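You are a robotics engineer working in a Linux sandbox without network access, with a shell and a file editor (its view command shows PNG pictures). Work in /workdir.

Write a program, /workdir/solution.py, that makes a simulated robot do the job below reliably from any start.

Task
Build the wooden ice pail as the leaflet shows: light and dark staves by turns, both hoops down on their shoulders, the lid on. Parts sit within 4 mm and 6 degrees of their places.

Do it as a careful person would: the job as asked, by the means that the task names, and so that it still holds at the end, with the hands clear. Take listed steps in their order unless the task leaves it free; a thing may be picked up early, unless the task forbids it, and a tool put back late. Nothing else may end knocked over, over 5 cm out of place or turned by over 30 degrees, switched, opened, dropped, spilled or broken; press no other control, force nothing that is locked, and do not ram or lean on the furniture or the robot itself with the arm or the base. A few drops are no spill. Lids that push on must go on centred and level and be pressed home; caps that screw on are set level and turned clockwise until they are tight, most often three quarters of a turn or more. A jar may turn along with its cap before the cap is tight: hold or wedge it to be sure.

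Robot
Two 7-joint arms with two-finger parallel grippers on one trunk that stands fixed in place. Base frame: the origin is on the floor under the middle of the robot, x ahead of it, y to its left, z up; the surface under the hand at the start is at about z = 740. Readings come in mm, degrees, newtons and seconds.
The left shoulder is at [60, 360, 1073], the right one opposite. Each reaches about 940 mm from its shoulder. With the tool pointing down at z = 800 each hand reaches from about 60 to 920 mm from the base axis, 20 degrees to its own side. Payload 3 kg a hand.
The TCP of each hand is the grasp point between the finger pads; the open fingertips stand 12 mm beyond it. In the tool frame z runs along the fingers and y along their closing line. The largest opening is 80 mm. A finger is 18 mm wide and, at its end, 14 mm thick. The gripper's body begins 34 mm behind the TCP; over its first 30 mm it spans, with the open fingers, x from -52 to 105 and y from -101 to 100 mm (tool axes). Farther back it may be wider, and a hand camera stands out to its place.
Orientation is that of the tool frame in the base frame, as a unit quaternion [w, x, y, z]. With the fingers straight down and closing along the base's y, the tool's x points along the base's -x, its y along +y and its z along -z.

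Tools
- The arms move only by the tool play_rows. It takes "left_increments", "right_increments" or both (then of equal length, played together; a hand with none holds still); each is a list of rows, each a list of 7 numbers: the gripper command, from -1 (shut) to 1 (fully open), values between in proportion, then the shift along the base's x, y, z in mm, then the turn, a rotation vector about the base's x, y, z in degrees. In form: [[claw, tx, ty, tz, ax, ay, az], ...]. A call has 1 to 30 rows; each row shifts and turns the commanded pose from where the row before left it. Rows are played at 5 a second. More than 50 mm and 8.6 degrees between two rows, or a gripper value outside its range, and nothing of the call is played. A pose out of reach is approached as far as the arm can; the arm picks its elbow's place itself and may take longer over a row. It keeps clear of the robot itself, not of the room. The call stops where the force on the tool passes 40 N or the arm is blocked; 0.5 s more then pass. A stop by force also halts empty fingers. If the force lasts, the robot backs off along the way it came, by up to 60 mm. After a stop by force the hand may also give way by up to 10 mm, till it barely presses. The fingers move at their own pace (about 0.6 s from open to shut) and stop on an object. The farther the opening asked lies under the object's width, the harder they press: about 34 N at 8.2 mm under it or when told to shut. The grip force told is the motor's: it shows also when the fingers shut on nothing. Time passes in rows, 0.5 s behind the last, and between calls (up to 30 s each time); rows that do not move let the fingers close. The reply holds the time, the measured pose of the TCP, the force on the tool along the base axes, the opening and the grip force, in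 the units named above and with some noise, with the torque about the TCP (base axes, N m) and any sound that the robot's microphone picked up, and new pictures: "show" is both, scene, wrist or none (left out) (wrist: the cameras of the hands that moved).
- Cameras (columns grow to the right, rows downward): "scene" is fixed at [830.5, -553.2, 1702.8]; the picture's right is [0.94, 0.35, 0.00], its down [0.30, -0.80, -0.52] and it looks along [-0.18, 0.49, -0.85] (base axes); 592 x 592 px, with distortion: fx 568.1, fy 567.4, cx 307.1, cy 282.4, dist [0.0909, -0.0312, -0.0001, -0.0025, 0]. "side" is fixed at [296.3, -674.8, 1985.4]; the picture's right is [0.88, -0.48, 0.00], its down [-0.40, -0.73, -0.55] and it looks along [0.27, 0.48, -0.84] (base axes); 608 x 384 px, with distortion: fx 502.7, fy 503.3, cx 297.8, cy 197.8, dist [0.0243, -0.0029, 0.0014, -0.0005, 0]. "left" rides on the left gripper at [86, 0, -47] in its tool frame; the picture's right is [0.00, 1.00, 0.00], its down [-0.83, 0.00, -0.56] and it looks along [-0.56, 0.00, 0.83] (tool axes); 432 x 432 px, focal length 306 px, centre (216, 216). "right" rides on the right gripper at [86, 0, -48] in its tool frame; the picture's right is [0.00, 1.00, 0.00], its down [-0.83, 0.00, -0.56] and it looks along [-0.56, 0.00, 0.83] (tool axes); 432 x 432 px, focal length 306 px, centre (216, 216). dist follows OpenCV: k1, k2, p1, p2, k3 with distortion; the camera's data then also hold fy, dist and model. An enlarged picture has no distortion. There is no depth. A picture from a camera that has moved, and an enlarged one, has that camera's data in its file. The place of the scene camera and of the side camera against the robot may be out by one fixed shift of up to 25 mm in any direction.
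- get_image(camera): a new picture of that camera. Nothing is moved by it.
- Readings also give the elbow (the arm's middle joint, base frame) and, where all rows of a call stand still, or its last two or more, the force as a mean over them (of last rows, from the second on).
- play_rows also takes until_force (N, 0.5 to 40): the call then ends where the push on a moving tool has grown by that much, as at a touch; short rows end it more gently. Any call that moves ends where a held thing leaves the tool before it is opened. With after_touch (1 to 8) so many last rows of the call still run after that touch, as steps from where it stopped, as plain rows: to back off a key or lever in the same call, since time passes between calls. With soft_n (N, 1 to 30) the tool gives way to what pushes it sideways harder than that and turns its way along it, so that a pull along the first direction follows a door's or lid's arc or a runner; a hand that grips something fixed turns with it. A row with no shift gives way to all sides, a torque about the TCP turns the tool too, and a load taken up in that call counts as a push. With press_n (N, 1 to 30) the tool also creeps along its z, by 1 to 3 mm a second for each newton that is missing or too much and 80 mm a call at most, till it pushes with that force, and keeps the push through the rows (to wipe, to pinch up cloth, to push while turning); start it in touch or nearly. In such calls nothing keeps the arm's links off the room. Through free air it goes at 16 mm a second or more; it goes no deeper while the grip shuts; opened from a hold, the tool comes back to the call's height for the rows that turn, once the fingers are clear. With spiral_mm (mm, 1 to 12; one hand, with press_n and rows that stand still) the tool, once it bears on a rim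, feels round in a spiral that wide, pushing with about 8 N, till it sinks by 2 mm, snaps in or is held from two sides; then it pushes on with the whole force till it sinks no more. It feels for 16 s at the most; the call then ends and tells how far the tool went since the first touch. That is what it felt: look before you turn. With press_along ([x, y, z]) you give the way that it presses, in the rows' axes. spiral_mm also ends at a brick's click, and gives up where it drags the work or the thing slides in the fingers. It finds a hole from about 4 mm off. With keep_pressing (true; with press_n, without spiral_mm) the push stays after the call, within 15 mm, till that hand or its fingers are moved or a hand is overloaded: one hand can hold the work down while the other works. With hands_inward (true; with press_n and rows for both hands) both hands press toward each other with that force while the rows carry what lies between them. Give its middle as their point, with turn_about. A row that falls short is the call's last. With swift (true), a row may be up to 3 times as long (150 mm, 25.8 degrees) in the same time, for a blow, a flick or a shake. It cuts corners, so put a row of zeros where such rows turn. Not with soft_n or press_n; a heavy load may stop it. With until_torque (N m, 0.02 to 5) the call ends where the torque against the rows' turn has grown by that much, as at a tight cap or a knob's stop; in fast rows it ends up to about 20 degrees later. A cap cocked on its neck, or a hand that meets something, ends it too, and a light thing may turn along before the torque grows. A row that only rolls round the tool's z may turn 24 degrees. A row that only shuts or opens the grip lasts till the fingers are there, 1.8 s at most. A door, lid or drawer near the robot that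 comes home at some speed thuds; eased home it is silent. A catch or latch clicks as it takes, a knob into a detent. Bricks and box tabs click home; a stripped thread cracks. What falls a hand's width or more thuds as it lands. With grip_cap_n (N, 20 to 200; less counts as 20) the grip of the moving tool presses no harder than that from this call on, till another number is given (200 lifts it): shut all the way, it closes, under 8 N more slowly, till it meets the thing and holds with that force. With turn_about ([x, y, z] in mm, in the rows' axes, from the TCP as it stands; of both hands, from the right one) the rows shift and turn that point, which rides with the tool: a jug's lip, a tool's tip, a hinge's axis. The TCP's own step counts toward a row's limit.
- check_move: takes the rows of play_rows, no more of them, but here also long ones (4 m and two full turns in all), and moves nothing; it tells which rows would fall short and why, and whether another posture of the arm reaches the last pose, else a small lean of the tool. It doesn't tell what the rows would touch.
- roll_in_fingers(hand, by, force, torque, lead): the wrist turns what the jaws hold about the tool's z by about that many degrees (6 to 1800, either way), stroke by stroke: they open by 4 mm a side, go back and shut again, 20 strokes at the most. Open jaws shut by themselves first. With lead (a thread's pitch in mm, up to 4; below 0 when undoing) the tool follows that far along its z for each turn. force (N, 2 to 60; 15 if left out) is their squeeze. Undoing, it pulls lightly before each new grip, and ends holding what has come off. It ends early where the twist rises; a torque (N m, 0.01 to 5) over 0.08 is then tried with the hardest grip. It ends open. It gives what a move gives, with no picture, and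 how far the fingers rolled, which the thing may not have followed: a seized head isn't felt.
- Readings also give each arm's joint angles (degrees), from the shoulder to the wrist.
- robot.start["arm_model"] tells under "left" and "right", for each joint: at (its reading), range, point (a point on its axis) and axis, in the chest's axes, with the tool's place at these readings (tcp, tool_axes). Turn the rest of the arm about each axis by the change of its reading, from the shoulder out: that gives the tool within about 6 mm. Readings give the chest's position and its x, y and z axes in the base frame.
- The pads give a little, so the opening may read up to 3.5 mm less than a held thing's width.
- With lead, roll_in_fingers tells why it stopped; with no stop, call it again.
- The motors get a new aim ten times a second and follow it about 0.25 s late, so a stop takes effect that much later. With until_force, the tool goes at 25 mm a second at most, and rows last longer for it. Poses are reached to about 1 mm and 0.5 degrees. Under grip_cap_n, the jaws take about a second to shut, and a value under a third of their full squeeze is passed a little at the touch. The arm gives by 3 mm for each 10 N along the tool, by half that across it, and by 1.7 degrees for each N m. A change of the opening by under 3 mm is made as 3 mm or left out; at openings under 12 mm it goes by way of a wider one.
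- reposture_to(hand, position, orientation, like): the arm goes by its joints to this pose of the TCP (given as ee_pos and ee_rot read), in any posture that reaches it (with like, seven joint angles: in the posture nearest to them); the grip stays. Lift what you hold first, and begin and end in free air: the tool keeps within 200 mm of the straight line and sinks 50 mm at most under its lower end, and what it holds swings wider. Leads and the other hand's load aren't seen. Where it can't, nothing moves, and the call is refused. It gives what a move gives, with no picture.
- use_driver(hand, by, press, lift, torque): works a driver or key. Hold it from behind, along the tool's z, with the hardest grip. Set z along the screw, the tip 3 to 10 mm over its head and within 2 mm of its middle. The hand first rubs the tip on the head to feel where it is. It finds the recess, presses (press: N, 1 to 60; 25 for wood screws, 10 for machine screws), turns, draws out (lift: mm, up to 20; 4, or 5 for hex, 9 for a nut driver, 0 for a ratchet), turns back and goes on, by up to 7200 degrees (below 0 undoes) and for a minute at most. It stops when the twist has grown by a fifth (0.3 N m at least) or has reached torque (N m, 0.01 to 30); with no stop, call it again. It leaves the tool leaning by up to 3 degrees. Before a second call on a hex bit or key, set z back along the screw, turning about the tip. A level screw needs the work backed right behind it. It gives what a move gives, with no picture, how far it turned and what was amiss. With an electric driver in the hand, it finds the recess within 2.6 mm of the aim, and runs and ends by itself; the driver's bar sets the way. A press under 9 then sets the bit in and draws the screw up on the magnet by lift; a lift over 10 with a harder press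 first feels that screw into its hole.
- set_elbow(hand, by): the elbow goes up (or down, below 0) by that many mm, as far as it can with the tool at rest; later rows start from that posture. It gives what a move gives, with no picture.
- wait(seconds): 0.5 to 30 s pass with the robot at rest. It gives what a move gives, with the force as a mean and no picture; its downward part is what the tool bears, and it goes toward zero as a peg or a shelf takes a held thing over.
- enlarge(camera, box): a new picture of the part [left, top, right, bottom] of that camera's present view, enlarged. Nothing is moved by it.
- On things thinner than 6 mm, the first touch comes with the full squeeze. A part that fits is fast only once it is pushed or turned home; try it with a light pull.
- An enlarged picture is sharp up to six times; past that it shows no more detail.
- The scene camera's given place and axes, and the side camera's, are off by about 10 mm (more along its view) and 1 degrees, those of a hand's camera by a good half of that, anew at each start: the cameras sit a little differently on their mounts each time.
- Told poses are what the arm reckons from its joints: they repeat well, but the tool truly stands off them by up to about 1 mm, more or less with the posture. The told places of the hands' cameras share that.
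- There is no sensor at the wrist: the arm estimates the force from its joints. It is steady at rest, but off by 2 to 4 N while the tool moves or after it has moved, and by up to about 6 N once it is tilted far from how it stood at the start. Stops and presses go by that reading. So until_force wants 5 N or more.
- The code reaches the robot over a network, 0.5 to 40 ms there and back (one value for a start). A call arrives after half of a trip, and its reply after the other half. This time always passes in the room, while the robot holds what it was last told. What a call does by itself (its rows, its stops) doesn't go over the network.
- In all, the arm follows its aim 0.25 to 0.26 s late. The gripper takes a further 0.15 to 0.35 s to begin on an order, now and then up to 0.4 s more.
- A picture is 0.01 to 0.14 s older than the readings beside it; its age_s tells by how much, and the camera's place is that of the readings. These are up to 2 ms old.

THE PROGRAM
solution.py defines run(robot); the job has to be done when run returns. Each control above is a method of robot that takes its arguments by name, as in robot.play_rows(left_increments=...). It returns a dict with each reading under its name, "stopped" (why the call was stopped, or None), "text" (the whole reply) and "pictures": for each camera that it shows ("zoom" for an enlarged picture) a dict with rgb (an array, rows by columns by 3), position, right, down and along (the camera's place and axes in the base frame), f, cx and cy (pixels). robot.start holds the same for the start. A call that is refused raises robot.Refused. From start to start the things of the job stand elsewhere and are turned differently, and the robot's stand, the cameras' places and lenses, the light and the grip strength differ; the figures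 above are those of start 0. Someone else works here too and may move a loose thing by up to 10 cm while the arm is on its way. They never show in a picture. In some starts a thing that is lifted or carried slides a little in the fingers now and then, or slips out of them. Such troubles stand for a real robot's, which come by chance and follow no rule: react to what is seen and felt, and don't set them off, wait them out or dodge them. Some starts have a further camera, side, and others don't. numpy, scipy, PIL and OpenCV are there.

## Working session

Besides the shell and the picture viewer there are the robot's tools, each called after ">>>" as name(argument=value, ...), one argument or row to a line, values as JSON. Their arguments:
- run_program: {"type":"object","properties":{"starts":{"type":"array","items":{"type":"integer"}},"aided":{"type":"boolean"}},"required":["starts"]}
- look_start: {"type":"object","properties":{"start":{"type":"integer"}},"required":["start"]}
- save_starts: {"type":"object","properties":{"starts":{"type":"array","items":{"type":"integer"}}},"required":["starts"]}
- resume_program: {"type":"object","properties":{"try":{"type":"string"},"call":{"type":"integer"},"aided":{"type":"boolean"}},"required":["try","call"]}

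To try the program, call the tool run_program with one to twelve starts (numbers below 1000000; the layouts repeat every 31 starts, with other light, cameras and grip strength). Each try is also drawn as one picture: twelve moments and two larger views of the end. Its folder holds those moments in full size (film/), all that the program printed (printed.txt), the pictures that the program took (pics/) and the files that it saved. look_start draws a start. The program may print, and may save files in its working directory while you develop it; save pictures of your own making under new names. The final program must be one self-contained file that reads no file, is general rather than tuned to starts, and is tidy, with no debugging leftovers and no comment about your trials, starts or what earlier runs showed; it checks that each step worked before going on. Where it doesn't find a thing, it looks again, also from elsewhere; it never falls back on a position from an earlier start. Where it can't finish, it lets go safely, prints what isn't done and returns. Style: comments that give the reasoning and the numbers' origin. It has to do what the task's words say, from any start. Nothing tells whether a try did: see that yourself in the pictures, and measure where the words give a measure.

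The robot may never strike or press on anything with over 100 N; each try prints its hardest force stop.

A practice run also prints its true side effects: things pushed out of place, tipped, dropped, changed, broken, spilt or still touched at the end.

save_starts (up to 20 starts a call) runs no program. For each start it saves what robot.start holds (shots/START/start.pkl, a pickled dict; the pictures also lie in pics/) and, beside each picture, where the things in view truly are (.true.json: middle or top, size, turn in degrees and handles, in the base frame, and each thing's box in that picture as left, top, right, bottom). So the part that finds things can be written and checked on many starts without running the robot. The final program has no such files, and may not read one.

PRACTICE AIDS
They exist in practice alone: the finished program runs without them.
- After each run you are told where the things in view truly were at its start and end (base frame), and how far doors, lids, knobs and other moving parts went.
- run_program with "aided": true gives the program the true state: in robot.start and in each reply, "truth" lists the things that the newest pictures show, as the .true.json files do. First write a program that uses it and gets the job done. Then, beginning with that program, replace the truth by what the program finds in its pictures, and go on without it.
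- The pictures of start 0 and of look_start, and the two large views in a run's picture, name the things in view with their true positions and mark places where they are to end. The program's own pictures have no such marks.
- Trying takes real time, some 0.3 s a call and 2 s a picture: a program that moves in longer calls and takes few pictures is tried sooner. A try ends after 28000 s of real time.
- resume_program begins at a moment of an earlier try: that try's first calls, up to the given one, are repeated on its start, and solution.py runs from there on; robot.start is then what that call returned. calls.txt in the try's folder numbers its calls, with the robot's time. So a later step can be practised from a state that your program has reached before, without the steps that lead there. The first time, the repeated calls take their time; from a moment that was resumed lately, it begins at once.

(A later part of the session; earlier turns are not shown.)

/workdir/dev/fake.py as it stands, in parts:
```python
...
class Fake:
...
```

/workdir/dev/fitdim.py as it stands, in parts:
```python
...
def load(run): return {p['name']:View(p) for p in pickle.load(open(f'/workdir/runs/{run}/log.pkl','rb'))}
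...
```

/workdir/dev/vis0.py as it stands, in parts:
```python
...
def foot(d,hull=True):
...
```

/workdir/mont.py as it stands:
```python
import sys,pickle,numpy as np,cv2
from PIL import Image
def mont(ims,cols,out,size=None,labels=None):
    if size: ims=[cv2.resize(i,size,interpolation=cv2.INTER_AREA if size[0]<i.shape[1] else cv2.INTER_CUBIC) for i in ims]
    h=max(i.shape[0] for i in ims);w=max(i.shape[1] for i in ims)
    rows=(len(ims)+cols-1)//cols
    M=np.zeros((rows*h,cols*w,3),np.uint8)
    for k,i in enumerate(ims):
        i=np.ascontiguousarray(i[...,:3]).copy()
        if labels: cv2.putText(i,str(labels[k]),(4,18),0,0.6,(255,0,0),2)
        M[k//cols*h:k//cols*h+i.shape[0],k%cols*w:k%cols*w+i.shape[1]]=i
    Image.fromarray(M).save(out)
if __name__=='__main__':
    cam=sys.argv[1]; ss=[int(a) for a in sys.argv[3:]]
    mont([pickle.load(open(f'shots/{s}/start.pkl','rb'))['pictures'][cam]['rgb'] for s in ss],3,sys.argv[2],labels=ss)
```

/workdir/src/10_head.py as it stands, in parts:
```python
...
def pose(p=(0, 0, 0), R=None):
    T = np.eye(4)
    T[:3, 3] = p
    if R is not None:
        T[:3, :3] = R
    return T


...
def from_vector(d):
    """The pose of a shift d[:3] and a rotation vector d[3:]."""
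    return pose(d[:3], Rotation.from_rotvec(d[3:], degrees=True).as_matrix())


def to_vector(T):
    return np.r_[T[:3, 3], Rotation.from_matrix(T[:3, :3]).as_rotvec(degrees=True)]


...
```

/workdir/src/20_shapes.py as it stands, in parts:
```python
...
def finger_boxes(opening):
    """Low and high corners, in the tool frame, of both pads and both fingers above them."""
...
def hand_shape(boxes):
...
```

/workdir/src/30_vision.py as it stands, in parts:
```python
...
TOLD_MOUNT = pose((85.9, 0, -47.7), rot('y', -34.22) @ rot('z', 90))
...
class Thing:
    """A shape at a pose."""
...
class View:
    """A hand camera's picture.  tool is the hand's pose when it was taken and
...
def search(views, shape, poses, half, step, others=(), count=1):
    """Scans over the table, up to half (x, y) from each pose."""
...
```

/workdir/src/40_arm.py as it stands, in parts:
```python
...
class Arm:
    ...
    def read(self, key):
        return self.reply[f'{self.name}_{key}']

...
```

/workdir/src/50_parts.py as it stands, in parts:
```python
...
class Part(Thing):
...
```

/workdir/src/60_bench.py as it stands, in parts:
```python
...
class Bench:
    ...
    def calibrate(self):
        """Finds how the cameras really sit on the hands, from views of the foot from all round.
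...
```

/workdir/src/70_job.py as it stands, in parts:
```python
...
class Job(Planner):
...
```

>>> run_program(
  starts=[12,18,21,28,14,30,10,11],
)

```text
start 12: the program ran to its end; ended at 278 s after 171 calls; force stops 0; side effects: none; picture: runs/019_start12/film.png
truly, at the start (base frame, mm): pail foot middle [799.0, -21.0, 764.0], turned 175.0 degrees; light stave middle [614.0, 77.0, 804.0], turned -90.0 degrees; dark stave middle [615.0, -133.0, 804.0], turned -90.0 degrees; light stave middle [614.0, 160.0, 804.0], turned -90.0 degrees; dark stave middle [615.0, -216.0, 804.0], turned -90.0 degrees; light stave middle [613.0, 243.0, 804.0], turned -90.0 degrees; dark stave middle [615.0, -299.0, 804.0], turned -90.0 degrees; light stave middle [613.0, 326.0, 804.0], turned -90.0 degrees; dark stave middle [616.0, -382.0, 804.0], turned -90.0 degrees; black hoop middle [791.0, 363.0, 757.0], turned 47.0 degrees; brass hoop middle [766.0, -383.0, 755.0], turned -6.0 degrees; steel liner middle [795.0, 161.0, 801.0], turned 156.0 degrees; drain plate middle [708.0, -193.0, 793.0], turned -90.0 degrees; pail lid middle [832.0, -205.0, 770.0], turned -169.0 degrees; grey work board middle [730.0, -28.0, 750.0], turned -90.0 degrees; door lever middle [389.0, 622.0, 1021.0], turned to -0.0 degrees (shut 0.0, open 40.0)
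truly, at the end (base frame, mm): pail foot middle [799.0, -21.0, 764.0], turned 175.0 degrees; light stave middle [614.0, 77.0, 804.0], turned -90.0 degrees; dark stave middle [615.0, -133.0, 804.0], turned -90.0 degrees; light stave middle [614.0, 160.0, 804.0], turned -90.0 degrees; dark stave middle [615.0, -216.0, 804.0], turned -90.0 degrees; light stave middle [613.0, 243.0, 804.0], turned -90.0 degrees; dark stave middle [615.0, -299.0, 804.0], turned -90.0 degrees; light stave middle [613.0, 326.0, 804.0], turned -90.0 degrees; dark stave middle [616.0, -382.0, 804.0], turned -90.0 degrees; black hoop middle [791.0, 363.0, 757.0], turned 47.0 degrees; brass hoop middle [766.0, -383.0, 755.0], turned -6.0 degrees; steel liner middle [795.0, 161.0, 801.0], turned 156.0 degrees; drain plate middle [708.0, -193.0, 793.0], turned -90.0 degrees; pail lid middle [832.0, -205.0, 770.0], turned -169.0 degrees; door lever middle [389.0, 622.0, 1021.0], turned to -0.0 degrees (shut 0.0, open 40.0)
truly, parts that move: door lever turns from 0 (shut) to 40 (open) degrees: -0 at the start, -0 to -0 on the way, -0 at the end
Not finished: the parts were not all found.  Not on the pail: any part
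calls 171 pics 48 robot time 277.9 real 231 cpu 20 elbows 397.0 -399.2

start 18: the program ran to its end; ended at 890 s after 515 calls; force stops 0; side effects: none; picture: runs/019_start18/film.png
truly, at the start (base frame, mm): pail foot middle [770.0, -28.0, 764.0], turned -90.0 degrees; light stave middle [625.0, 77.0, 804.0], turned -90.0 degrees; dark stave middle [624.0, -133.0, 804.0], turned -90.0 degrees; light stave middle [625.0, 160.0, 804.0], turned -90.0 degrees; dark stave middle [624.0, -216.0, 804.0], turned -90.0 degrees; light stave middle [625.0, 243.0, 804.0], turned -90.0 degrees; dark stave middle [624.0, -299.0, 804.0], turned -90.0 degrees; light stave middle [625.0, 326.0, 804.0], turned -90.0 degrees; dark stave middle [624.0, -382.0, 804.0], turned -90.0 degrees; black hoop middle [793.0, 310.0, 757.0], turned 54.0 degrees; brass hoop middle [790.0, -346.0, 755.0], turned 0.0 degrees; steel liner middle [820.0, 132.0, 801.0], turned -90.0 degrees; drain plate middle [718.0, -193.0, 793.0], turned -90.0 degrees; pail lid middle [842.0, -186.0, 770.0], turned -90.0 degrees; door lever middle [389.0, 622.0, 1021.0], turned to -0.0 degrees (shut 0.0, open 40.0); grey work board middle [740.0, -28.0, 750.0], turned -90.0 degrees
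truly, at the end (base frame, mm): pail foot middle [718.0, -21.0, 764.0], turned -85.0 degrees; light stave middle [660.0, -27.0, 814.0], turned -85.0 degrees; dark stave middle [673.0, 16.0, 814.0], turned -129.0 degrees; light stave middle [712.0, 37.0, 814.0], turned -174.0 degrees; dark stave middle [681.0, -67.0, 814.0], turned -40.0 degrees; light stave middle [724.0, -80.0, 814.0], turned 5.0 degrees; dark stave middle [763.0, -59.0, 814.0], turned 50.0 degrees; light stave middle [777.0, -16.0, 814.0], turned 95.0 degrees; dark stave middle [755.0, 24.0, 814.0], turned 140.0 degrees; black hoop middle [793.0, 310.0, 757.0], turned 54.0 degrees; brass hoop middle [790.0, -346.0, 755.0], turned 0.0 degrees; steel liner middle [820.0, 132.0, 801.0], turned -90.0 degrees; drain plate middle [718.0, -193.0, 793.0], turned -90.0 degrees; pail lid middle [842.0, -186.0, 770.0], turned -90.0 degrees; door lever middle [389.0, 622.0, 1021.0], turned to -0.0 degrees (shut 0.0, open 40.0)
truly, parts that move: door lever turns from 0 (shut) to 40 (open) degrees: -0 at the start, -0 to -0 on the way, -0 at the end
Setback: no way to move the liner.
Setback: no way to move the liner.
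Setback: no way to move the liner.
Setback: no way to move the liner.
Setback: no way to move the liner.
Setback: no way to move the liner.
Setback: no way to move the liner.
Setback: no way to move the liner.
Setback: no way to move the liner.
Not finished: no way to move the liner.  Not on the pail: black hoop, brass hoop, liner, drain plate, lid
calls 515 pics 121 robot time 889.9 real 974 cpu 219 elbows 379.0 -411.0

start 21: the program ran to its end; ended at 593 s after 364 calls; force stops 0; side effects: none; picture: runs/019_start21/film.png
truly, at the start (base frame, mm): pail foot middle [757.0, 10.0, 764.0], turned -89.0 degrees; light stave middle [609.0, 112.0, 804.0], turned -89.0 degrees; dark stave middle [614.0, -98.0, 804.0], turned -89.0 degrees; light stave middle [607.0, 195.0, 804.0], turned -89.0 degrees; dark stave middle [616.0, -181.0, 804.0], turned -89.0 degrees; light stave middle [605.0, 278.0, 804.0], turned -89.0 degrees; dark stave middle [618.0, -264.0, 804.0], turned -89.0 degrees; light stave middle [603.0, 361.0, 804.0], turned -89.0 degrees; dark stave middle [620.0, -347.0, 804.0], turned -89.0 degrees; black hoop middle [791.0, 339.0, 757.0], turned -149.0 degrees; brass hoop middle [754.0, -325.0, 755.0], turned 131.0 degrees; steel liner middle [803.0, 172.0, 801.0], turned -89.0 degrees; drain plate middle [709.0, -156.0, 793.0], turned -89.0 degrees; pail lid middle [833.0, -146.0, 770.0], turned -89.0 degrees; grey work board middle [727.0, 10.0, 750.0], turned -89.0 degrees; door lever middle [389.0, 622.0, 1021.0], turned to -0.0 degrees (shut 0.0, open 40.0)
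truly, at the end (base frame, mm): pail foot middle [703.0, -12.0, 764.0], turned -88.0 degrees; light stave middle [644.0, -14.0, 814.0], turned -88.0 degrees; dark stave middle [614.0, -98.0, 804.0], turned -89.0 degrees; light stave middle [701.0, 46.0, 814.0], turned -178.0 degrees; dark stave middle [616.0, -181.0, 804.0], turned -89.0 degrees; light stave middle [705.0, -71.0, 814.0], turned 2.0 degrees; dark stave middle [618.0, -264.0, 804.0], turned -89.0 degrees; light stave middle [632.0, 121.0, 766.0], turned 128.0 degrees; dark stave middle [620.0, -347.0, 804.0], turned -89.0 degrees; black hoop middle [791.0, 339.0, 757.0], turned -149.0 degrees; brass hoop middle [754.0, -325.0, 755.0], turned 131.0 degrees; steel liner middle [803.0, 172.0, 801.0], turned -89.0 degrees; drain plate middle [709.0, -156.0, 793.0], turned -89.0 degrees; pail lid middle [833.0, -146.0, 770.0], turned -89.0 degrees; door lever middle [389.0, 622.0, 1021.0], turned to -0.0 degrees (shut 0.0, open 40.0)
truly, parts that move: door lever turns from 0 (shut) to 40 (open) degrees: -0 at the start, -0 to -0 on the way, -0 at the end
Setback: the left arm was stopped on its way: stopped in row 7 (left hand): the held thing left the tool; the commanded pose is now the measured one.
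Setback: the left arm was stopped on its way: stopped in row 16 (left hand): the held thing left the tool; the commanded pose is now the measured one.
Setback: no way to move the light stave.
Setback: no way to move the light stave.
Setback: no way to move the light stave.
Setback: no way to move the light stave.
Setback: no way to move the light stave.
Setback: no way to move the light stave.
Setback: no way to move the light stave.
Not finished: no way to move the light stave.  Not on the pail: light stave, dark stave, dark stave, dark stave, dark stave, black hoop, brass hoop, liner, drain plate, lid
calls 364 pics 90 robot time 593.2 real 600 cpu 107 elbows 379.9 -381.0

start 28: the program ran to its end; ended at 1066 s after 614 calls; force stops 0; side effects: none; picture: runs/019_start28/film.png
truly, at the start (base frame, mm): pail foot middle [820.0, -28.0, 764.0], turned -90.0 degrees; light stave middle [675.0, 77.0, 804.0], turned -90.0 degrees; dark stave middle [674.0, -133.0, 804.0], turned -90.0 degrees; light stave middle [675.0, 160.0, 804.0], turned -90.0 degrees; dark stave middle [674.0, -216.0, 804.0], turned -90.0 degrees; light stave middle [675.0, 243.0, 804.0], turned -90.0 degrees; dark stave middle [674.0, -299.0, 804.0], turned -90.0 degrees; light stave middle [675.0, 326.0, 804.0], turned -90.0 degrees; dark stave middle [674.0, -382.0, 804.0], turned -90.0 degrees; black hoop middle [812.0, 335.0, 757.0], turned 28.0 degrees; brass hoop middle [814.0, -388.0, 755.0], turned 77.0 degrees; steel liner middle [870.0, 132.0, 801.0], turned -90.0 degrees; drain plate middle [644.0, -21.0, 793.0], turned 92.0 degrees; pail lid middle [834.0, -215.0, 770.0], turned 170.0 degrees; door lever middle [439.0, 622.0, 1021.0], turned to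 -0.0 degrees (shut 0.0, open 40.0)
truly, at the end (base frame, mm): pail foot middle [727.0, -21.0, 764.0], turned -86.0 degrees; light stave middle [847.0, 53.0, 755.0], turned 91.0 degrees; dark stave middle [674.0, -133.0, 804.0], turned -90.0 degrees; light stave middle [723.0, 38.0, 814.0], turned -176.0 degrees; dark stave middle [674.0, -216.0, 804.0], turned -90.0 degrees; light stave middle [668.0, -25.0, 814.0], turned -87.0 degrees; dark stave middle [674.0, -299.0, 804.0], turned -90.0 degrees; light stave middle [731.0, -79.0, 814.0], turned 4.0 degrees; dark stave middle [674.0, -382.0, 804.0], turned -90.0 degrees; black hoop middle [812.0, 335.0, 757.0], turned 28.0 degrees; brass hoop middle [814.0, -388.0, 755.0], turned 77.0 degrees; steel liner middle [870.0, 132.0, 801.0], turned -90.0 degrees; drain plate middle [753.0, 152.0, 793.0], turned 94.0 degrees; pail lid middle [834.0, -215.0, 770.0], turned 170.0 degrees; door lever middle [439.0, 622.0, 1021.0], turned to -0.0 degrees (shut 0.0, open 40.0)
truly, parts that move: door lever turns from 0 (shut) to 40 (open) degrees: -0 at the start, -0 to -0 on the way, -0 at the end
Setback: the pail is not where it was.
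Setback: the light stave is not seen in its place.
Setback: the pail is not where it was.
Setback: no way to move the light stave.
Setback: no way to move the light stave.
Setback: no way to move the light stave.
Setback: no way to move the light stave.
Setback: no way to move the light stave.
Setback: no way to move the light stave.
Setback: no way to move the light stave.
Setback: no way to move the light stave.
Setback: no way to move the light stave.
Not finished: no way to move the light stave.  Not on the pail: light stave, dark stave, dark stave, dark stave, dark stave, black hoop, brass hoop, liner, drain plate, lid
calls 614 pics 147 robot time 1066.4 real 1183 cpu 317 elbows 403.0 -407.1

start 14: the program ran to its end; ended at 866 s after 585 calls; force stops 0; side effects: none; picture: runs/019_start14/film.png
truly, at the start (base frame, mm): pail foot middle [818.0, 77.0, 764.0], turned -93.0 degrees; light stave middle [678.0, 189.0, 804.0], turned -93.0 degrees; dark stave middle [668.0, -21.0, 804.0], turned -93.0 degrees; light stave middle [682.0, 272.0, 804.0], turned -93.0 degrees; dark stave middle [664.0, -104.0, 804.0], turned -93.0 degrees; light stave middle [686.0, 354.0, 804.0], turned -93.0 degrees; dark stave middle [660.0, -187.0, 804.0], turned -93.0 degrees; light stave middle [690.0, 437.0, 804.0], turned -93.0 degrees; dark stave middle [656.0, -270.0, 804.0], turned -93.0 degrees; black hoop middle [836.0, 429.0, 757.0], turned 163.0 degrees; brass hoop middle [812.0, -294.0, 755.0], turned -93.0 degrees; steel liner middle [826.0, 263.0, 801.0], turned -151.0 degrees; drain plate middle [758.0, -86.0, 793.0], turned -93.0 degrees; pail lid middle [882.0, -84.0, 770.0], turned -93.0 degrees; door middle [150.0, 722.0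, 999.0], turned to 0.0 degrees (shut 0.0, open 100.0); door lever middle [439.0, 722.0, 1021.0], turned to -0.0 degrees (shut 0.0, open 40.0)
truly, at the end (base frame, mm): pail foot middle [695.0, 83.0, 764.0], turned -58.0 degrees; light stave middle [645.0, 53.0, 814.0], turned -58.0 degrees; dark stave middle [638.0, 97.0, 814.0], turned -103.0 degrees; light stave middle [664.0, 133.0, 814.0], turned -148.0 degrees; dark stave middle [681.0, 27.0, 814.0], turned -13.0 degrees; light stave middle [726.0, 34.0, 814.0], turned 32.0 degrees; dark stave middle [752.0, 70.0, 814.0], turned 77.0 degrees; light stave middle [744.0, 115.0, 814.0], turned 122.0 degrees; dark stave middle [708.0, 140.0, 814.0], turned 167.0 degrees; black hoop middle [695.0, 83.0, 811.0], turned 122.0 degrees; brass hoop middle [695.0, 83.0, 851.0], turned -58.0 degrees; steel liner middle [695.0, 84.0, 831.0], turned -141.0 degrees; drain plate middle [695.0, 84.0, 827.0], turned -89.0 degrees; pail lid middle [695.0, 83.0, 897.0], turned -96.0 degrees; door lever middle [439.0, 722.0, 1021.0], turned to -0.0 degrees (shut 0.0, open 40.0)
truly, parts that move: door turns from 0 (shut) to 100 (open) degrees: 0 at the start, 0 to 0 on the way, 0 at the end; door lever turns from 0 (shut) to 40 (open) degrees: -0 at the start, -0 to -0 on the way, -0 at the end
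The pail is built.
calls 585 pics 125 robot time 864.0 real 959 cpu 110 elbows 475.2 -407.1

start 30: the program ran to its end; ended at 1081 s after 581 calls; force stops 1, the hardest at 40 N; side effects: none; picture: runs/019_start30/film.png
truly, at the start (base frame, mm): pail foot middle [812.0, 26.0, 764.0], turned -88.0 degrees; light stave middle [664.0, 127.0, 804.0], turned -88.0 degrees; dark stave middle [670.0, -83.0, 804.0], turned -88.0 degrees; light stave middle [662.0, 210.0, 804.0], turned -88.0 degrees; dark stave middle [672.0, -166.0, 804.0], turned -88.0 degrees; light stave middle [660.0, 293.0, 804.0], turned -88.0 degrees; dark stave middle [674.0, -249.0, 804.0], turned -88.0 degrees; light stave middle [657.0, 376.0, 804.0], turned -88.0 degrees; dark stave middle [676.0, -332.0, 804.0], turned -88.0 degrees; black hoop middle [840.0, 403.0, 757.0], turned 6.0 degrees; brass hoop middle [843.0, -350.0, 755.0], turned 74.0 degrees; steel liner middle [846.0, 191.0, 801.0], turned 8.0 degrees; drain plate middle [765.0, -140.0, 793.0], turned -88.0 degrees; pail lid middle [907.0, -178.0, 770.0], turned 5.0 degrees; door lever middle [439.0, 672.0, 1021.0], turned to -0.0 degrees (shut 0.0, open 40.0)
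truly, at the end (base frame, mm): pail foot middle [726.0, 27.0, 764.0], turned -63.0 degrees; light stave middle [674.0, 0.0, 814.0], turned -63.0 degrees; dark stave middle [671.0, 45.0, 814.0], turned -108.0 degrees; light stave middle [700.0, 79.0, 814.0], turned -154.0 degrees; dark stave middle [616.0, -154.0, 754.0], turned -91.0 degrees; light stave middle [752.0, -25.0, 814.0], turned 27.0 degrees; dark stave middle [674.0, -249.0, 804.0], turned -88.0 degrees; light stave middle [779.0, 52.0, 814.0], turned 117.0 degrees; dark stave middle [676.0, -332.0, 804.0], turned -88.0 degrees; black hoop middle [840.0, 403.0, 757.0], turned 6.0 degrees; brass hoop middle [843.0, -350.0, 755.0], turned 74.0 degrees; steel liner middle [846.0, 191.0, 801.0], turned 8.0 degrees; drain plate middle [765.0, -140.0, 793.0], turned -88.0 degrees; pail lid middle [907.0, -178.0, 770.0], turned 5.0 degrees; door lever middle [439.0, 672.0, 1021.0], turned to -0.0 degrees (shut 0.0, open 40.0)
truly, parts that move: door lever turns from 0 (shut) to 40 (open) degrees: -0 at the start, -0 to -0 on the way, -0 at the end
Setback: the right arm was stopped on its way: stopped in row 6 (right hand): the held thing left the tool; the commanded pose is now the measured one.
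Setback: the left arm was stopped on its way: stopped in row 4 (left hand): the arm was blocked; the commanded pose is now the measured one.
Setback: the left arm was stopped on its way: stopped in row 3 (left hand): the arm was blocked (forearm on something outside); the commanded pose is now the measured one.
Setback: the left arm was stopped on its way: stopped in row 4 (left hand): the arm was blocked (forearm on something outside); the commanded pose is now the measured one.
Setback: the left arm was stopped on its way: stopped in row 4 (left hand): the arm was blocked; the commanded pose is now the measured one.
Setback: the fingers missed the dark stave.
Setback: the fingers missed the dark stave.
Setback: the fingers missed the dark stave.
Setback: the fingers missed the dark stave.
Not finished: the fingers missed the dark stave.  Not on the pail: dark stave, dark stave, dark stave, black hoop, brass hoop, liner, drain plate, lid
calls 581 pics 118 robot time 1080.6 real 1000 cpu 162 elbows 545.9 -381.1

start 10: the program ran to its end; ended at 955 s after 595 calls; force stops 0; side effects: none; picture: runs/019_start10/film.png
truly, at the start (base frame, mm): pail foot middle [778.0, -8.0, 764.0], turned -40.0 degrees; light stave middle [625.0, 77.0, 804.0], turned -90.0 degrees; dark stave middle [625.0, -133.0, 804.0], turned -90.0 degrees; light stave middle [625.0, 160.0, 804.0], turned -90.0 degrees; dark stave middle [625.0, -216.0, 804.0], turned -90.0 degrees; light stave middle [625.0, 243.0, 804.0], turned -90.0 degrees; dark stave middle [625.0, -299.0, 804.0], turned -90.0 degrees; light stave middle [625.0, 326.0, 804.0], turned -90.0 degrees; dark stave middle [625.0, -382.0, 804.0], turned -90.0 degrees; black hoop middle [773.0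, 357.0, 757.0], turned -107.0 degrees; brass hoop middle [754.0, -400.0, 755.0], turned -56.0 degrees; steel liner middle [749.0, 174.0, 801.0], turned 33.0 degrees; drain plate middle [715.0, -209.0, 793.0], turned -98.0 degrees; pail lid middle [842.0, -186.0, 770.0], turned -90.0 degrees; grey work board middle [740.0, -28.0, 750.0], turned -90.0 degrees
truly, at the end (base frame, mm): pail foot middle [717.0, -22.0, 764.0], turned -39.0 degrees; light stave middle [659.0, -27.0, 814.0], turned -85.0 degrees; dark stave middle [672.0, 15.0, 814.0], turned -129.0 degrees; light stave middle [711.0, 36.0, 814.0], turned -174.0 degrees; dark stave middle [680.0, -67.0, 814.0], turned -40.0 degrees; light stave middle [722.0, -80.0, 814.0], turned 5.0 degrees; dark stave middle [762.0, -60.0, 814.0], turned 50.0 degrees; light stave middle [775.0, -16.0, 814.0], turned 95.0 degrees; dark stave middle [753.0, 23.0, 814.0], turned 141.0 degrees; black hoop middle [717.0, -22.0, 811.0], turned 5.0 degrees; brass hoop middle [718.0, -22.0, 851.0], turned -175.0 degrees; steel liner middle [718.0, -22.0, 831.0], turned 26.0 degrees; drain plate middle [718.0, -23.0, 827.0], turned -96.0 degrees; pail lid middle [717.0, -22.0, 897.0], turned -76.0 degrees
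truly, parts that move: door lever turns from 0 (shut) to 40 (open) degrees: -0 at the start, -0 to -0 on the way, -0 at the end
Setback: the brass hoop did not come up: stopped in row 6 (right hand): the held thing left the tool; the commanded pose is now the measured one.
Setback: the right arm was stopped on its way: stopped in row 9 (right hand): the held thing left the tool; the commanded pose is now the measured one.
The pail is built.
calls 595 pics 129 robot time 952.2 real 1028 cpu 157 elbows 431.1 -447.1

start 11: the program ran to its end; ended at 834 s after 558 calls; force stops 0; side effects: none; picture: runs/019_start11/film.png
truly, at the start (base frame, mm): pail foot middle [770.0, -78.0, 764.0], turned -90.0 degrees; light stave middle [625.0, 27.0, 804.0], turned -90.0 degrees; dark stave middle [624.0, -183.0, 804.0], turned -90.0 degrees; light stave middle [625.0, 110.0, 804.0], turned -90.0 degrees; dark stave middle [624.0, -266.0, 804.0], turned -90.0 degrees; light stave middle [625.0, 193.0, 804.0], turned -90.0 degrees; dark stave middle [624.0, -349.0, 804.0], turned -90.0 degrees; light stave middle [625.0, 276.0, 804.0], turned -90.0 degrees; dark stave middle [624.0, -432.0, 804.0], turned -90.0 degrees; black hoop middle [796.0, 298.0, 757.0], turned -175.0 degrees; brass hoop middle [793.0, -459.0, 755.0], turned -108.0 degrees; steel liner middle [734.0, 133.0, 801.0], turned 130.0 degrees; drain plate middle [581.0, -69.0, 793.0], turned -81.0 degrees; pail lid middle [842.0, -236.0, 770.0], turned -90.0 degrees; grey work board middle [740.0, -78.0, 750.0], turned -90.0 degrees
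truly, at the end (base frame, mm): pail foot middle [730.0, -31.0, 764.0], turned -79.0 degrees; light stave middle [719.0, 26.0, 814.0], turned -169.0 degrees; dark stave middle [682.0, 1.0, 814.0], turned -124.0 degrees; light stave middle [672.0, -42.0, 814.0], turned -79.0 degrees; dark stave middle [697.0, -80.0, 814.0], turned -34.0 degrees; light stave middle [741.0, -88.0, 814.0], turned 11.0 degrees; dark stave middle [778.0, -64.0, 814.0], turned 56.0 degrees; light stave middle [787.0, -20.0, 814.0], turned 101.0 degrees; dark stave middle [762.0, 18.0, 814.0], turned 146.0 degrees; black hoop middle [730.0, -31.0, 811.0], turned 101.0 degrees; brass hoop middle [729.0, -31.0, 851.0], turned -79.0 degrees; steel liner middle [730.0, -31.0, 831.0], turned 132.0 degrees; drain plate middle [729.0, -30.0, 827.0], turned -70.0 degrees; pail lid middle [729.0, -31.0, 897.0], turned -79.0 degrees; door lever middle [389.0, 572.0, 1021.0], turned to -0.0 degrees (shut 0.0, open 40.0)
truly, parts that move: door lever turns from 0 (shut) to 40 (open) degrees: -0 at the start, -0 to -0 on the way, -0 at the end
The pail is built.
calls 558 pics 117 robot time 831.9 real 937 cpu 96 elbows 401.1 -455.1
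```

```bash
cd /workdir && cut -c1-220 runs/019_start12/log.txt | head -70
```

```text
[   1 t   2.6]  parked True [-21.3, -30.6, 20.0, 150.2, 42.3, 44.7, -69.1] [-16.9, -300.1, 1385.1]
[   8 t  11.4]  parked True [-23.8, -30.9, 22.1, 150.0, 44.2, 45.7, -70.8] [-15.9, 292.0, 1383.0]
[  14 t  18.9]  foot [800.   -15.75 749.     0.     0.    -7.5 ] [0.71, 0.39, 0.31, 0.31]
[  41 t  63.4]  calib False [array([ 0., -0.,  0.,  0., -0.,  0.]), array([ 0., -0.,  0.,  0., -0.,  0.])] [798.66 -20.81 749.11  -0.15   0.12  -4.96] [0.93, 0.88, 0.94, 0.92, 0.82, 0.78, 0.81, 0.78]
[  56 t  88.2]  foot [800.   -15.75 749.     0.     0.    -7.5 ] [0.73, 0.38, 0.33, 0.25]
[  83 t 132.6]  calib False [array([ 0., -0.,  0.,  0., -0.,  0.]), array([ 0., -0.,  0.,  0., -0.,  0.])] [798.26 -20.81 749.03  -0.18   0.16  -4.95] [0.94, 0.88, 0.94, 0.93, 0.8, 0.77, 0.78, 0.77]
[  98 t 156.7]  foot [800.   -15.75 749.     0.     0.    -7.5 ] [0.72, 0.38, 0.28, 0.32]
[ 125 t 200.8]  calib False [array([ 0., -0.,  0.,  0., -0.,  0.]), array([ 0., -0.,  0.,  0., -0.,  0.])] [798.25 -20.85 749.01  -0.18   0.15  -4.91] [0.93, 0.89, 0.95, 0.92, 0.79, 0.76, 0.79, 0.77]
[ 140 t 224.9]  foot [800.   -15.75 749.     0.     0.    -7.5 ] [0.73, 0.39, 0.33, 0.24]
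[ 167 t 269.9]  calib False [array([ 0., -0.,  0.,  0., -0.,  0.]), array([ 0., -0.,  0.,  0., -0.,  0.])] [798.29 -20.82 748.95  -0.17   0.16  -4.96] [0.94, 0.89, 0.94, 0.92, 0.81, 0.76, 0.79, 0.78]
[ 167 t 269.9]  SETBACK in survey the parts were not all found []
[ 171 t 277.9] hands free
```

View /workdir/runs/019_start12/film.png

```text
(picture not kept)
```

```bash
cd /workdir && cat dev/lib.py; cat > dev/t6.py <<'E'
exec(open('/workdir/dev/fake.py').read())
def cal(run,first):
    pics=pickle.load(open(f'/workdir/runs/{run}/pics.pkl','rb'))
    s=Job(Fake()); L=open(f'/workdir/runs/{run}/log.txt').read()
    import re
    v=[float(x) for x in re.search(r'foot \[([^\]]*)\]',L).group(1).split()]
    s.foot=Part('foot','foot',from_vector(np.array(v)))
    it=iter(pics[first:first+8]); views=[]
    def vf(arm,*a,**k):
        n,p=next(it); v=View(p,arm.mount); v.hands=[Thing('f',hand_shape(finger_boxes(80)),v.tool)]; views.append(v); return v
    s.view_from=vf
    ok=s.calibrate()
    print(run,ok,to_vector(s.foot.pose()))
    print(' shifts',np.array([norm(v.tool.T[:3,3]-v.told[:3,3]) for v in views]),'turns',np.array([norm(to_vector(inv(v.told)@v.tool.T)[3:]) for v in views]))
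    return s,views
if __name__=='__main__':
  for r in sorted(glob.glob('/workdir/runs/01[89]*')):
    s,views=cal(r.split('/')[-1],4)
    print('  ',[to_vector(inv(TOLD_MOUNT)@a.mount.T) for a in s.arms])
E
python dev/t6.py
```

```text
import glob,pickle,time,sys,os
sys.path.insert(0,'/workdir')
exec(compile(''.join(open(f).read() for f in sorted(glob.glob('/workdir/src/[0-9]*.py'))),'src','exec'))
from mont import mont
np.set_printoptions(precision=2,suppress=True,linewidth=150)
def overlay(view,things,others=(),k=2,matches=None):
    im=cv2.resize(view.rgb,None,fx=k,fy=k,interpolation=cv2.INTER_CUBIC)
    for t in things:
        e=view.edges_of(t,others)
        if len(e[0])<3: continue
        m=Match(view,t,e,2,1)
        u=view.pixels(apply(inv(view.camera())@t.pose(),e[0]))
        for p,h in zip(u,m.hits):
            cv2.circle(im,tuple(int(round(v*16)) for v in (p+0.5)*k-0.5),16,(0,255,0) if h else (255,0,0),-1,cv2.LINE_AA,4)
    return im
018_start10 True [777.76  -7.67 749.14  -0.05  -0.02   5.37]
 shifts [0.18 0.12 0.26 0.21 0.29 0.32 0.26 0.24] turns [0.02 0.03 0.03 0.03 0.03 0.04 0.02 0.03]
   [array([-4.74, -4.83,  4.1 ,  0.01, -0.47,  0.45]), array([ 1.18,  3.08, -6.92,  0.34,  0.2 , -0.77])]
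018_start11 True [769.33 -77.68 748.92   0.02   0.07   0.01]
 shifts [0.2  0.1  0.18 0.15 0.12 0.17 0.1  0.19] turns [0.03 0.02 0.04 0.05 0.01 0.01 0.02 0.01]
   [array([ 3.1 ,  2.2 , -0.06,  0.15, -0.02,  0.12]), array([ 2.95,  1.  , -9.23, -0.12, -0.32, -0.11])]
018_start14 True [817.95  77.12 749.09   0.03   0.02  -2.78]
 shifts [0.76 0.31 0.35 0.72 0.73 0.73 0.3  0.67] turns [0.05 0.03 0.02 0.06 0.05 0.02 0.03 0.05]
   [array([-6.01,  1.76,  0.38,  0.34,  0.01, -0.47]), array([-0.02, -0.86,  2.76, -0.08, -0.05,  0.02])]
018_start2 True [760.64 -19.17 749.12  -0.01   0.05  -1.26]
 shifts [0.46 0.4  0.14 0.38 0.41 0.12 0.21 0.39] turns [0.03 0.02 0.01 0.05 0.01 0.01 0.01 0.01]
   [array([-2.55,  3.02,  1.79,  0.21, -0.27,  0.06]), array([ 2.91, -2.39,  1.64,  0.15,  0.9 ,  0.34])]
018_start22 True [819.69 -20.4  749.1   -0.03  -0.01  30.66]
 shifts [0.32 0.14 0.24 0.41 0.4  0.32 0.13 0.44] turns [0.03 0.03 0.02 0.02 0.04 0.02 0.04 0.02]
   [array([-2.98,  2.63,  2.12, -0.5 ,  0.06, -0.17]), array([ 2.52, -1.62, -6.58,  0.  ,  0.45,  0.16])]
018_start28 True [819.45 -28.67 749.11  -0.04   0.14  -0.42]
 shifts [0.32 0.29 0.54 0.69 0.26 0.3  1.2  0.85] turns [0.04 0.03 0.04 0.01 0.05 0.05 0.06 0.1 ]
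   [array([ 2.35,  1.79, -7.83,  0.49,  0.72,  0.63]), array([ 5.01, -0.03, -2.73, -0.13, -0.31, -0.37])]
019_start10 True [777.86  -7.58 749.07  -0.05  -0.03   5.36]
 shifts [0.19 0.17 0.18 0.26 0.17 0.14 0.13 0.21] turns [0.02 0.03 0.02 0.03 0.02 0.05 0.02 0.04]
   [array([-4.54, -4.85,  4.03, -0.01, -0.48,  0.45]), array([ 1.26,  3.01, -6.83,  0.34,  0.19, -0.77])]
019_start11 True [769.44 -77.77 748.91   0.02   0.07   0.03]
 shifts [0.31 0.17 0.34 0.15 0.14 0.23 0.15 0.15] turns [0.05 0.03 0.06 0.05 0.01 0.02 0.03 0.01]
   [array([ 3.01,  2.33, -0.06,  0.16, -0.02,  0.12]), array([ 2.91,  1.02, -9.2 , -0.11, -0.3 , -0.11])]
019_start12 False [798.66 -20.81 749.11  -0.15   0.12  -4.96]
 shifts [1.53 0.54 0.65 1.53 1.22 0.67 0.43 0.79] turns [0.19 0.09 0.06 0.17 0.06 0.03 0.05 0.08]
   [array([ 0., -0.,  0.,  0., -0.,  0.]), array([ 0., -0.,  0.,  0., -0.,  0.])]
019_start14 True [817.87  77.14 749.08   0.03   0.02  -2.77]
 shifts [0.78 0.42 0.41 0.67 0.89 0.62 0.14 0.64] turns [0.05 0.03 0.02 0.06 0.06 0.02 0.01 0.04]
   [array([-5.94,  1.73,  0.3 ,  0.34,  0.02, -0.48]), array([ 0.01, -0.91,  2.7 , -0.07, -0.04, -0.  ])]
019_start18 True [770.14 -28.3  749.28  -0.03  -0.05  -0.13]
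 shifts [0.06 0.22 0.2  0.24 0.31 0.18 0.22 0.38] turns [0.04 0.04 0.03 0.02 0.03 0.01 0.01 0.02]
   [array([ 5.07, -2.19,  8.99, -0.15,  0.03, -0.4 ]), array([-2.21,  0.08, 12.85,  0.23, -0.73, -0.42])]
019_start21 True [757.41  10.69 749.14  -0.    -0.03   1.13]
 shifts [0.13 0.24 0.12 0.21 0.3  0.14 0.46 0.27] turns [0.02 0.03 0.01 0.04 0.04 0.04 0.04 0.03]
   [array([ 2.28, -1.23,  7.7 ,  0.3 ,  0.18,  0.03]), array([-2.22, -0.35, -1.34,  0.08,  0.62, -0.38])]
019_start28 True [819.52 -28.66 749.09  -0.04   0.13  -0.43]
 shifts [0.14 0.23 0.67 0.75 0.29 0.42 1.19 0.84] turns [0.06 0.05 0.04 0.01 0.07 0.04 0.06 0.11]
   [array([ 2.38,  1.82, -7.84,  0.49,  0.72,  0.64]), array([ 5.06,  0.1 , -2.72, -0.14, -0.31, -0.37])]
019_start30 True [812.55  26.23 749.22  -0.05   0.01   1.57]
 shifts [0.39 0.2  0.3  0.42 0.29 0.3  0.38 0.48] turns [0.03 0.03 0.01 0.01 0.03 0.03 0.03 0.03]
   [array([-0.31, -3.39,  0.41,  0.28, -0.19,  0.37]), array([-1.38, -6.21, -0.75,  0.55,  0.11, -0.05])]
```

```bash
cd /workdir && cut -c1-230 runs/019_start21/log.txt | sed -n '1,200p' | awk 'NR>18' | head -110
```

```text
[  41 t  63.2] dark stave [ 623.18 -180.64  749.63    0.03   -0.09 -179.07]
[  41 t  63.2] dark stave [ 624.69 -263.27  749.69   -0.03   -0.1  -178.84]
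[  41 t  63.2] dark stave [ 626.25 -346.25  749.81   -0.1    -0.13 -178.9 ]
[  41 t  63.2] liner [800.85 172.12 748.81   0.2    0.99  11.62]
[  41 t  63.2] lid [ 833.13 -146.54  749.66   -0.41   -0.18    0.58]
[  41 t  63.2] drain plate [ 709.28 -155.98  751.05    0.18    0.12    0.35]
[  41 t  63.2] brass hoop [ 753.64 -324.65  750.18    0.18    0.16  131.28]
[  41 t  63.2] black hoop [791.94 339.54 748.12   0.4   -0.38  30.9 ]
[  41 t  63.2] === add light stave
[  44 t  81.2]  plan light stave left cost 0.0 slot 180 [705.42   9.67] yaw -88>-89 tilt 0>0 stretch 517 643 []
[  48 t  86.8]    look light stave True [ 616.33  111.98  749.59    0.05   -0.03 -178.8 ] [0.82, 0.82, 0.82]
[  52 t  91.9]    look light stave True [ 616.34  111.97  749.3    -0.02    0.06 -178.78] [0.76, 0.65]
[  54 t  95.5]   took light stave w 7.9 f 44.9 inhand [ 0.32  0.21 -0.2  -0.07 -0.21 -0.08] [] F [0.6, 1.7, -1.6]
[  60 t 102.7]    meas True off [  5.93  -0.49 126.55   0.05  -0.16  -0.48] inhand [ 1.39  0.56 -1.18  0.01 -0.37  0.27] foot [757.81  10.45 749.86   1.25] [0.7, 0.69, 0.85, 0.79, 0.79] F [1.8, -0.9, -2.0]
[  64 t 110.4]    meas False off [ 6.42  0.07 25.75  0.1  -0.17  0.06] inhand [ 1.39  0.56 -1.18  0.01 -0.37  0.27] foot [757.69  10.4  749.48   1.22] [0.81] F [0.7, 1.2, -1.9]
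[  69 t 118.1]    STOP  row 9 (left hand): the force on the tool changed by as much as w [1.1, 1.7, -1.5] [701.0, 7.7, 859.9] w 7.9 []
[  69 t 118.1]   lower True off [ 0.42  0.17  0.66  0.05 -0.24  0.29] F [1.1, 1.7, -1.5] [-0.09, 0.05, 0.07]
[  77 t 127.4]    PARTS li 0.80/232
[  77 t 127.4]   inspect light stave [ 0.    0.84  0.   -0.04  0.07  0.35] foot [756.03  10.36 748.59   1.11] []
[  77 t 127.4] === add light stave
[  77 t 127.4]  draw to [700.03 -13.64 748.59  -0.03   0.04   1.11] from [756.03  10.36 748.59  -0.03   0.04   1.11]
[  78 t 127.4]   plan light stave right cost 0.0 slot 180 [704.05   9.37] yaw 91>91 tilt 0>-0 stretch 650 651 []
[  82 t 134.5]    look light stave True [ 705.31    8.22  760.18    0.25    0.03 -178.61] [0.74, 0.74, 0.74]
[  86 t 139.7]    look light stave True [ 705.33    8.35  759.92    0.19    0.01 -178.58] [0.72, 0.69]
[  88 t 143.4]   took light stave w 7.9 f 44.8 inhand [ 0.07 -0.06  0.49 -0.28  0.07  0.04] [] F [0.6, 0.2, 1.7]
[  92 t 149.9]   meas False off [ 1.82  0.63  1.07  0.01  0.31 -0.16] inhand [ 0.07 -0.06  0.49 -0.28  0.07  0.04] foot [703.66 -12.22 750.02   1.65] [0.88] F [4.4, 1.2, 0.6]
[ 103 t 162.3]    PARTS li 0.81/204
[ 103 t 162.3]   inspect light stave [ 0.02 -0.25  0.01  0.02  0.06 -0.13] foot [702.3  -12.42 748.38   1.7 ] []
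[ 103 t 162.3] === add light stave
[ 104 t 162.3]  plan light stave left cost 1.8 slot 90 [700.76  39.55] yaw -89>-178 tilt 0>0 stretch 486 627 []
[ 108 t 169.0]    look light stave True [ 614.25  195.22  749.46    0.06   -0.01 -178.79] [0.71, 0.71]
[ 112 t 174.1]    look light stave True [ 614.2   195.35  749.76    0.12   -0.02 -178.71] [0.7, 0.67]
[ 114 t 177.6]   took light stave w 7.9 f 45.0 inhand [ 0.08 -0.08  0.15 -0.15 -0.09 -0.15] [] F [1.6, 0.1, 0.3]
[ 120 t 186.2]    meas True off [  6.33   0.79 125.67  -0.29   0.22  -0.76] inhand [-0.04  0.57  0.15 -0.57 -0.09  0.27] foot [703.38 -12.52 749.1    1.75] [0.74, 0.74, 0.87, 0.84, 0.84] F [2.4, 1.1, -2.3]
[ 124 t 193.8]    meas False off [ 6.25 -0.44 24.72 -0.25  0.17 -0.2 ] inhand [-0.04  0.57  0.15 -0.57 -0.09  0.27] foot [703.25 -12.5  749.25   1.66] [0.85] F [-0.5, 1.3, -1.9]
[ 129 t 201.5]    STOP  row 8 (left hand): the force on the tool changed by as much as w [0.7, 3.2, -0.9] [701.3, 44.2, 861.2] w 7.6 []
[ 129 t 201.5]   lower True off [ 0.71  0.26  0.8   0.05 -0.38  0.02] F [0.7, 3.2, -0.9] [-0.23, -0.02, 0.09]
[ 137 t 210.8]    PARTS li 0.82/203 li 0.77/162
[ 137 t 210.8]   inspect light stave [ 0.19 -0.32  0.04 -0.14 -0.01  0.12] foot [702.24 -12.61 748.66   1.6 ] []
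[ 137 t 210.8] === add light stave
[ 138 t 210.8]  plan light stave left cost 3.7 slot -90 [703.69 -64.59] yaw -90>2 tilt 8>7 stretch 463 664 []
[ 142 t 217.4]    look light stave True [ 612.15  277.98  749.68    0.09   -0.03 -178.79] [0.77, 0.77]
[ 146 t 222.4]    look light stave True [ 612.21  277.83  749.32   -0.01    0.07 -178.82] [0.73, 0.66]
[ 148 t 226.1]   took light stave w 7.6 f 45.2 inhand [-0.88  0.95  0.62 -0.22  0.17  0.22] [] F [2.8, 1.4, -0.4]
[ 154 t 235.4]    meas True off [  4.74  -1.26 125.21   0.42   1.19   0.31] inhand [-0.14  0.51  0.15 -1.28 -0.12  0.17] foot [703.52 -12.02 749.8    1.52] [0.75, 0.87, 0.79, 0.78, 0.78] F [2.2, 1.6, -1.7]
[ 158 t 243.4]    meas False off [ 5.91 -0.47 25.43 -0.04  0.16 -0.23] inhand [-0.14  0.51  0.15 -1.28 -0.12  0.17] foot [703.72 -11.46 749.27   1.57] [0.81] F [-0.3, 1.7, -2.7]
[ 163 t 251.4]    STOP  row 9 (left hand): the force on the tool changed by as much as w [1.9, 0.8, -0.6] [704.8, -68.1, 862.0] w 7.5 []
[ 163 t 251.4]   lower True off [-0.19 -0.19  0.52  0.03  0.17 -0.15] F [1.9, 0.8, -0.6] [0.07, 0.13, 0.15]
[ 171 t 260.9]    PARTS li 0.82/202 li 0.79/160 li 0.82/160
[ 171 t 260.9]   inspect light stave [-0.02  0.3   0.02  0.11 -0.06 -0.38] foot [702.39 -12.2  748.76   1.62] []
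[ 171 t 260.9] === add light stave
[ 172 t 260.9]  plan light stave left cost 15.1 slot 0 [754.37 -10.73] yaw 91>-88 tilt 22>23 stretch 466 669 []
[ 176 t 269.5]    look light stave True [ 609.29  360.51  749.56    0.01   -0.05 -178.91] [0.8, 0.8, 0.8]
[ 180 t 274.7]    look light stave True [ 609.4   360.85  749.18   -0.11   -0.08 -178.83] [0.74, 0.69]
[ 182 t 278.0]   took light stave w 7.9 f 44.8 inhand [-0.24 -0.48 -0.46 -0.15 -0.04  0.36] [] F [2.0, 2.2, -1.2]
[ 184 t 281.4]    STOP  row 7 (left hand): the held thing left the tool; the commanded p [-0.1, 2.5, -2.7] [605.5, 360.8, 975.4] w 0.0 [172.0, 130.9, 1276.9] [-97.2, -48.4, 95.6, 122.9, 31.6, 56.4, 72.8] []
[ 184 t 281.4]    SETBACK in carry the left arm was stopped on its way: stopped in row 7 (left hand): the held thing left the tool; the commanded pose is now the measured one []
[ 188 t 288.2] hands free
[ 206 t 311.6]  PARTS li 0.73/189 li 0.68/183 li 0.72/209
[ 206 t 311.6] board [727.51   9.86 748.47  -0.06   0.09   1.44]
[ 206 t 311.6] foot [703.95 -12.25 749.43  -0.11   0.05   2.39]
[ 206 t 311.6] light stave [ 651.84  -14.67  759.65   -0.04   -0.08 -177.51]
[ 206 t 311.6] light stave [701.62  39.65 759.17  -0.23  -0.01  92.12]
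[ 206 t 311.6] light stave [706.05 -64.22 759.56  -0.07  -0.15 -87.94]
[ 206 t 311.6] light stave [ 610.42  361.09  749.16   -0.09    0.15 -179.28]
[ 206 t 311.6] dark stave [ 621.69  -97.55  749.43    0.13    0.1  -178.95]
[ 206 t 311.6] dark stave [ 623.82 -180.7   749.38    0.64    0.01 -178.94]
[ 206 t 311.6] dark stave [ 625.19 -263.63  749.75    0.49    0.   -178.52]
[ 206 t 311.6] dark stave [ 626.61 -347.3   749.89    0.26   -0.44 -178.77]
[ 206 t 311.6] liner [802.6  171.59 748.62   0.04   0.3   11.63]
[ 206 t 311.6] lid [ 833.69 -146.3   749.23   -0.14   -0.54    0.58]
[ 206 t 311.6] drain plate [ 709.59 -155.57  749.77    0.36    0.16    0.35]
[ 206 t 311.6] brass hoop [ 754.2  -325.03  748.67   -0.15    0.03  131.1 ]
[ 206 t 311.6] black hoop [791.76 339.31 748.44  -0.07  -0.15  30.86]
[ 206 t 311.6] === add light stave
[ 207 t 311.6]  plan light stave left cost 15.0 slot 0 [755.91 -10.06] yaw 91>-88 tilt 23>23 stretch 466 669 []
[ 211 t 328.3]    look light stave True [ 609.33  359.94  749.68    0.08   -0.01 -179.27] [0.76, 0.72, 0.72, 0.73, '..', 0.78, 0.7, 0.79, 0.79]
[ 215 t 333.5]    look light stave True [ 609.48  360.47  749.1    -0.12   -0.11 -179.14] [0.76, 0.74]
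[ 217 t 337.1]   took light stave w 7.9 f 45.6 inhand [-0.37 -0.48  0.22 -0.   -0.02 -0.02] [] F [0.3, 0.1, 1.4]
[ 220 t 344.9]    STOP  row 16 (left hand): the held thing left the tool; the commanded  [2.5, -0.2, -2.1] [694.8, 154.3, 997.1] w 0.0 [190.0, 214.0, 1335.0] [-112.4, -25.9, 128.6, 114.5, 30.2, 29.3, -9.3] ['heard: thud']
[ 220 t 344.9]    SETBACK in carry the left arm was stopped on its way: stopped in row 16 (left hand): the held thing left the tool; the commanded pose is now the measured one []
[ 224 t 351.4] hands free
[ 242 t 374.9]  PARTS li 0.75/191 li 0.66/183 li 0.72/211
[ 242 t 374.9]  on pail light stave False [694.7  149.76 749.     0.     0.    81.72] [0.13, 0.7, 0.76, 0.75, '..', 0.78, 0.75, 0.78, 0.69]
[ 242 t 374.9]  find light stave True [673.14 155.72 751.82  30.36 -77.05  28.6 ] [0.77, 0.51, 0.46, 0.42, 0.35, 0.34]
[ 242 t 374.9] board [727.51   9.86 748.47  -0.06   0.09   1.44]
[ 242 t 374.9] foot [703.55 -12.29 749.4   -0.12   0.07   2.31]
[ 242 t 374.9] light stave [ 651.62  -14.54  759.65   -0.26   -0.2  -177.74]
[ 242 t 374.9] light stave [701.29  39.66 759.11  -0.21   0.01  92.08]
[ 242 t 374.9] light stave [705.68 -64.35 759.59  -0.12  -0.03 -87.99]
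[ 242 t 374.9] light stave [673.14 155.72 751.82  30.36 -77.05  28.6 ]
[ 242 t 374.9] dark stave [ 621.61  -97.84  749.71    0.28    0.02 -178.9 ]
[ 242 t 374.9] dark stave [ 623.68 -180.78  749.64    0.7     0.04 -179.1 ]
[ 242 t 374.9] dark stave [ 625.07 -263.46  749.8     0.52    0.28 -178.76]
[ 242 t 374.9] dark stave [ 626.55 -347.27  749.82    0.3    -0.38 -178.79]
[ 242 t 374.9] liner [803.52 171.37 748.55  -0.18  -0.26  11.63]
[ 242 t 374.9] lid [ 833.2  -146.36  749.35   -0.02   -0.32    0.58]
[ 242 t 374.9] drain plate [ 709.41 -155.48  749.4     0.7     0.6     0.35]
[ 242 t 374.9] brass hoop [ 754.05 -325.07  748.74    0.02    0.01  131.26]
[ 242 t 374.9] black hoop [791.34 339.33 749.    -0.1   -0.15  30.77]
[ 242 t 374.9] === add light stave
[ 242 t 374.9]   plan none light stave
[ 242 t 374.9]   SETBACK in set_aside no way to move the light stave []
[ 244 t 390.6] hands free
[ 262 t 413.9]  PARTS li 0.71/190 li 0.67/182 li 0.73/212
[ 262 t 413.9] board [727.51   9.86 748.47  -0.06   0.09   1.44]
[ 262 t 413.9] foot [704.03 -12.26 749.3   -0.1    0.03   2.35]
[ 262 t 413.9] light stave [ 651.98  -14.62  759.53    0.17   -0.09 -177.46]
[ 262 t 413.9] light stave [701.67  39.69 759.02  -0.23  -0.16  92.07]
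[ 262 t 413.9] light stave [706.09 -64.27 759.43  -0.06  -0.17 -88.1 ]
```

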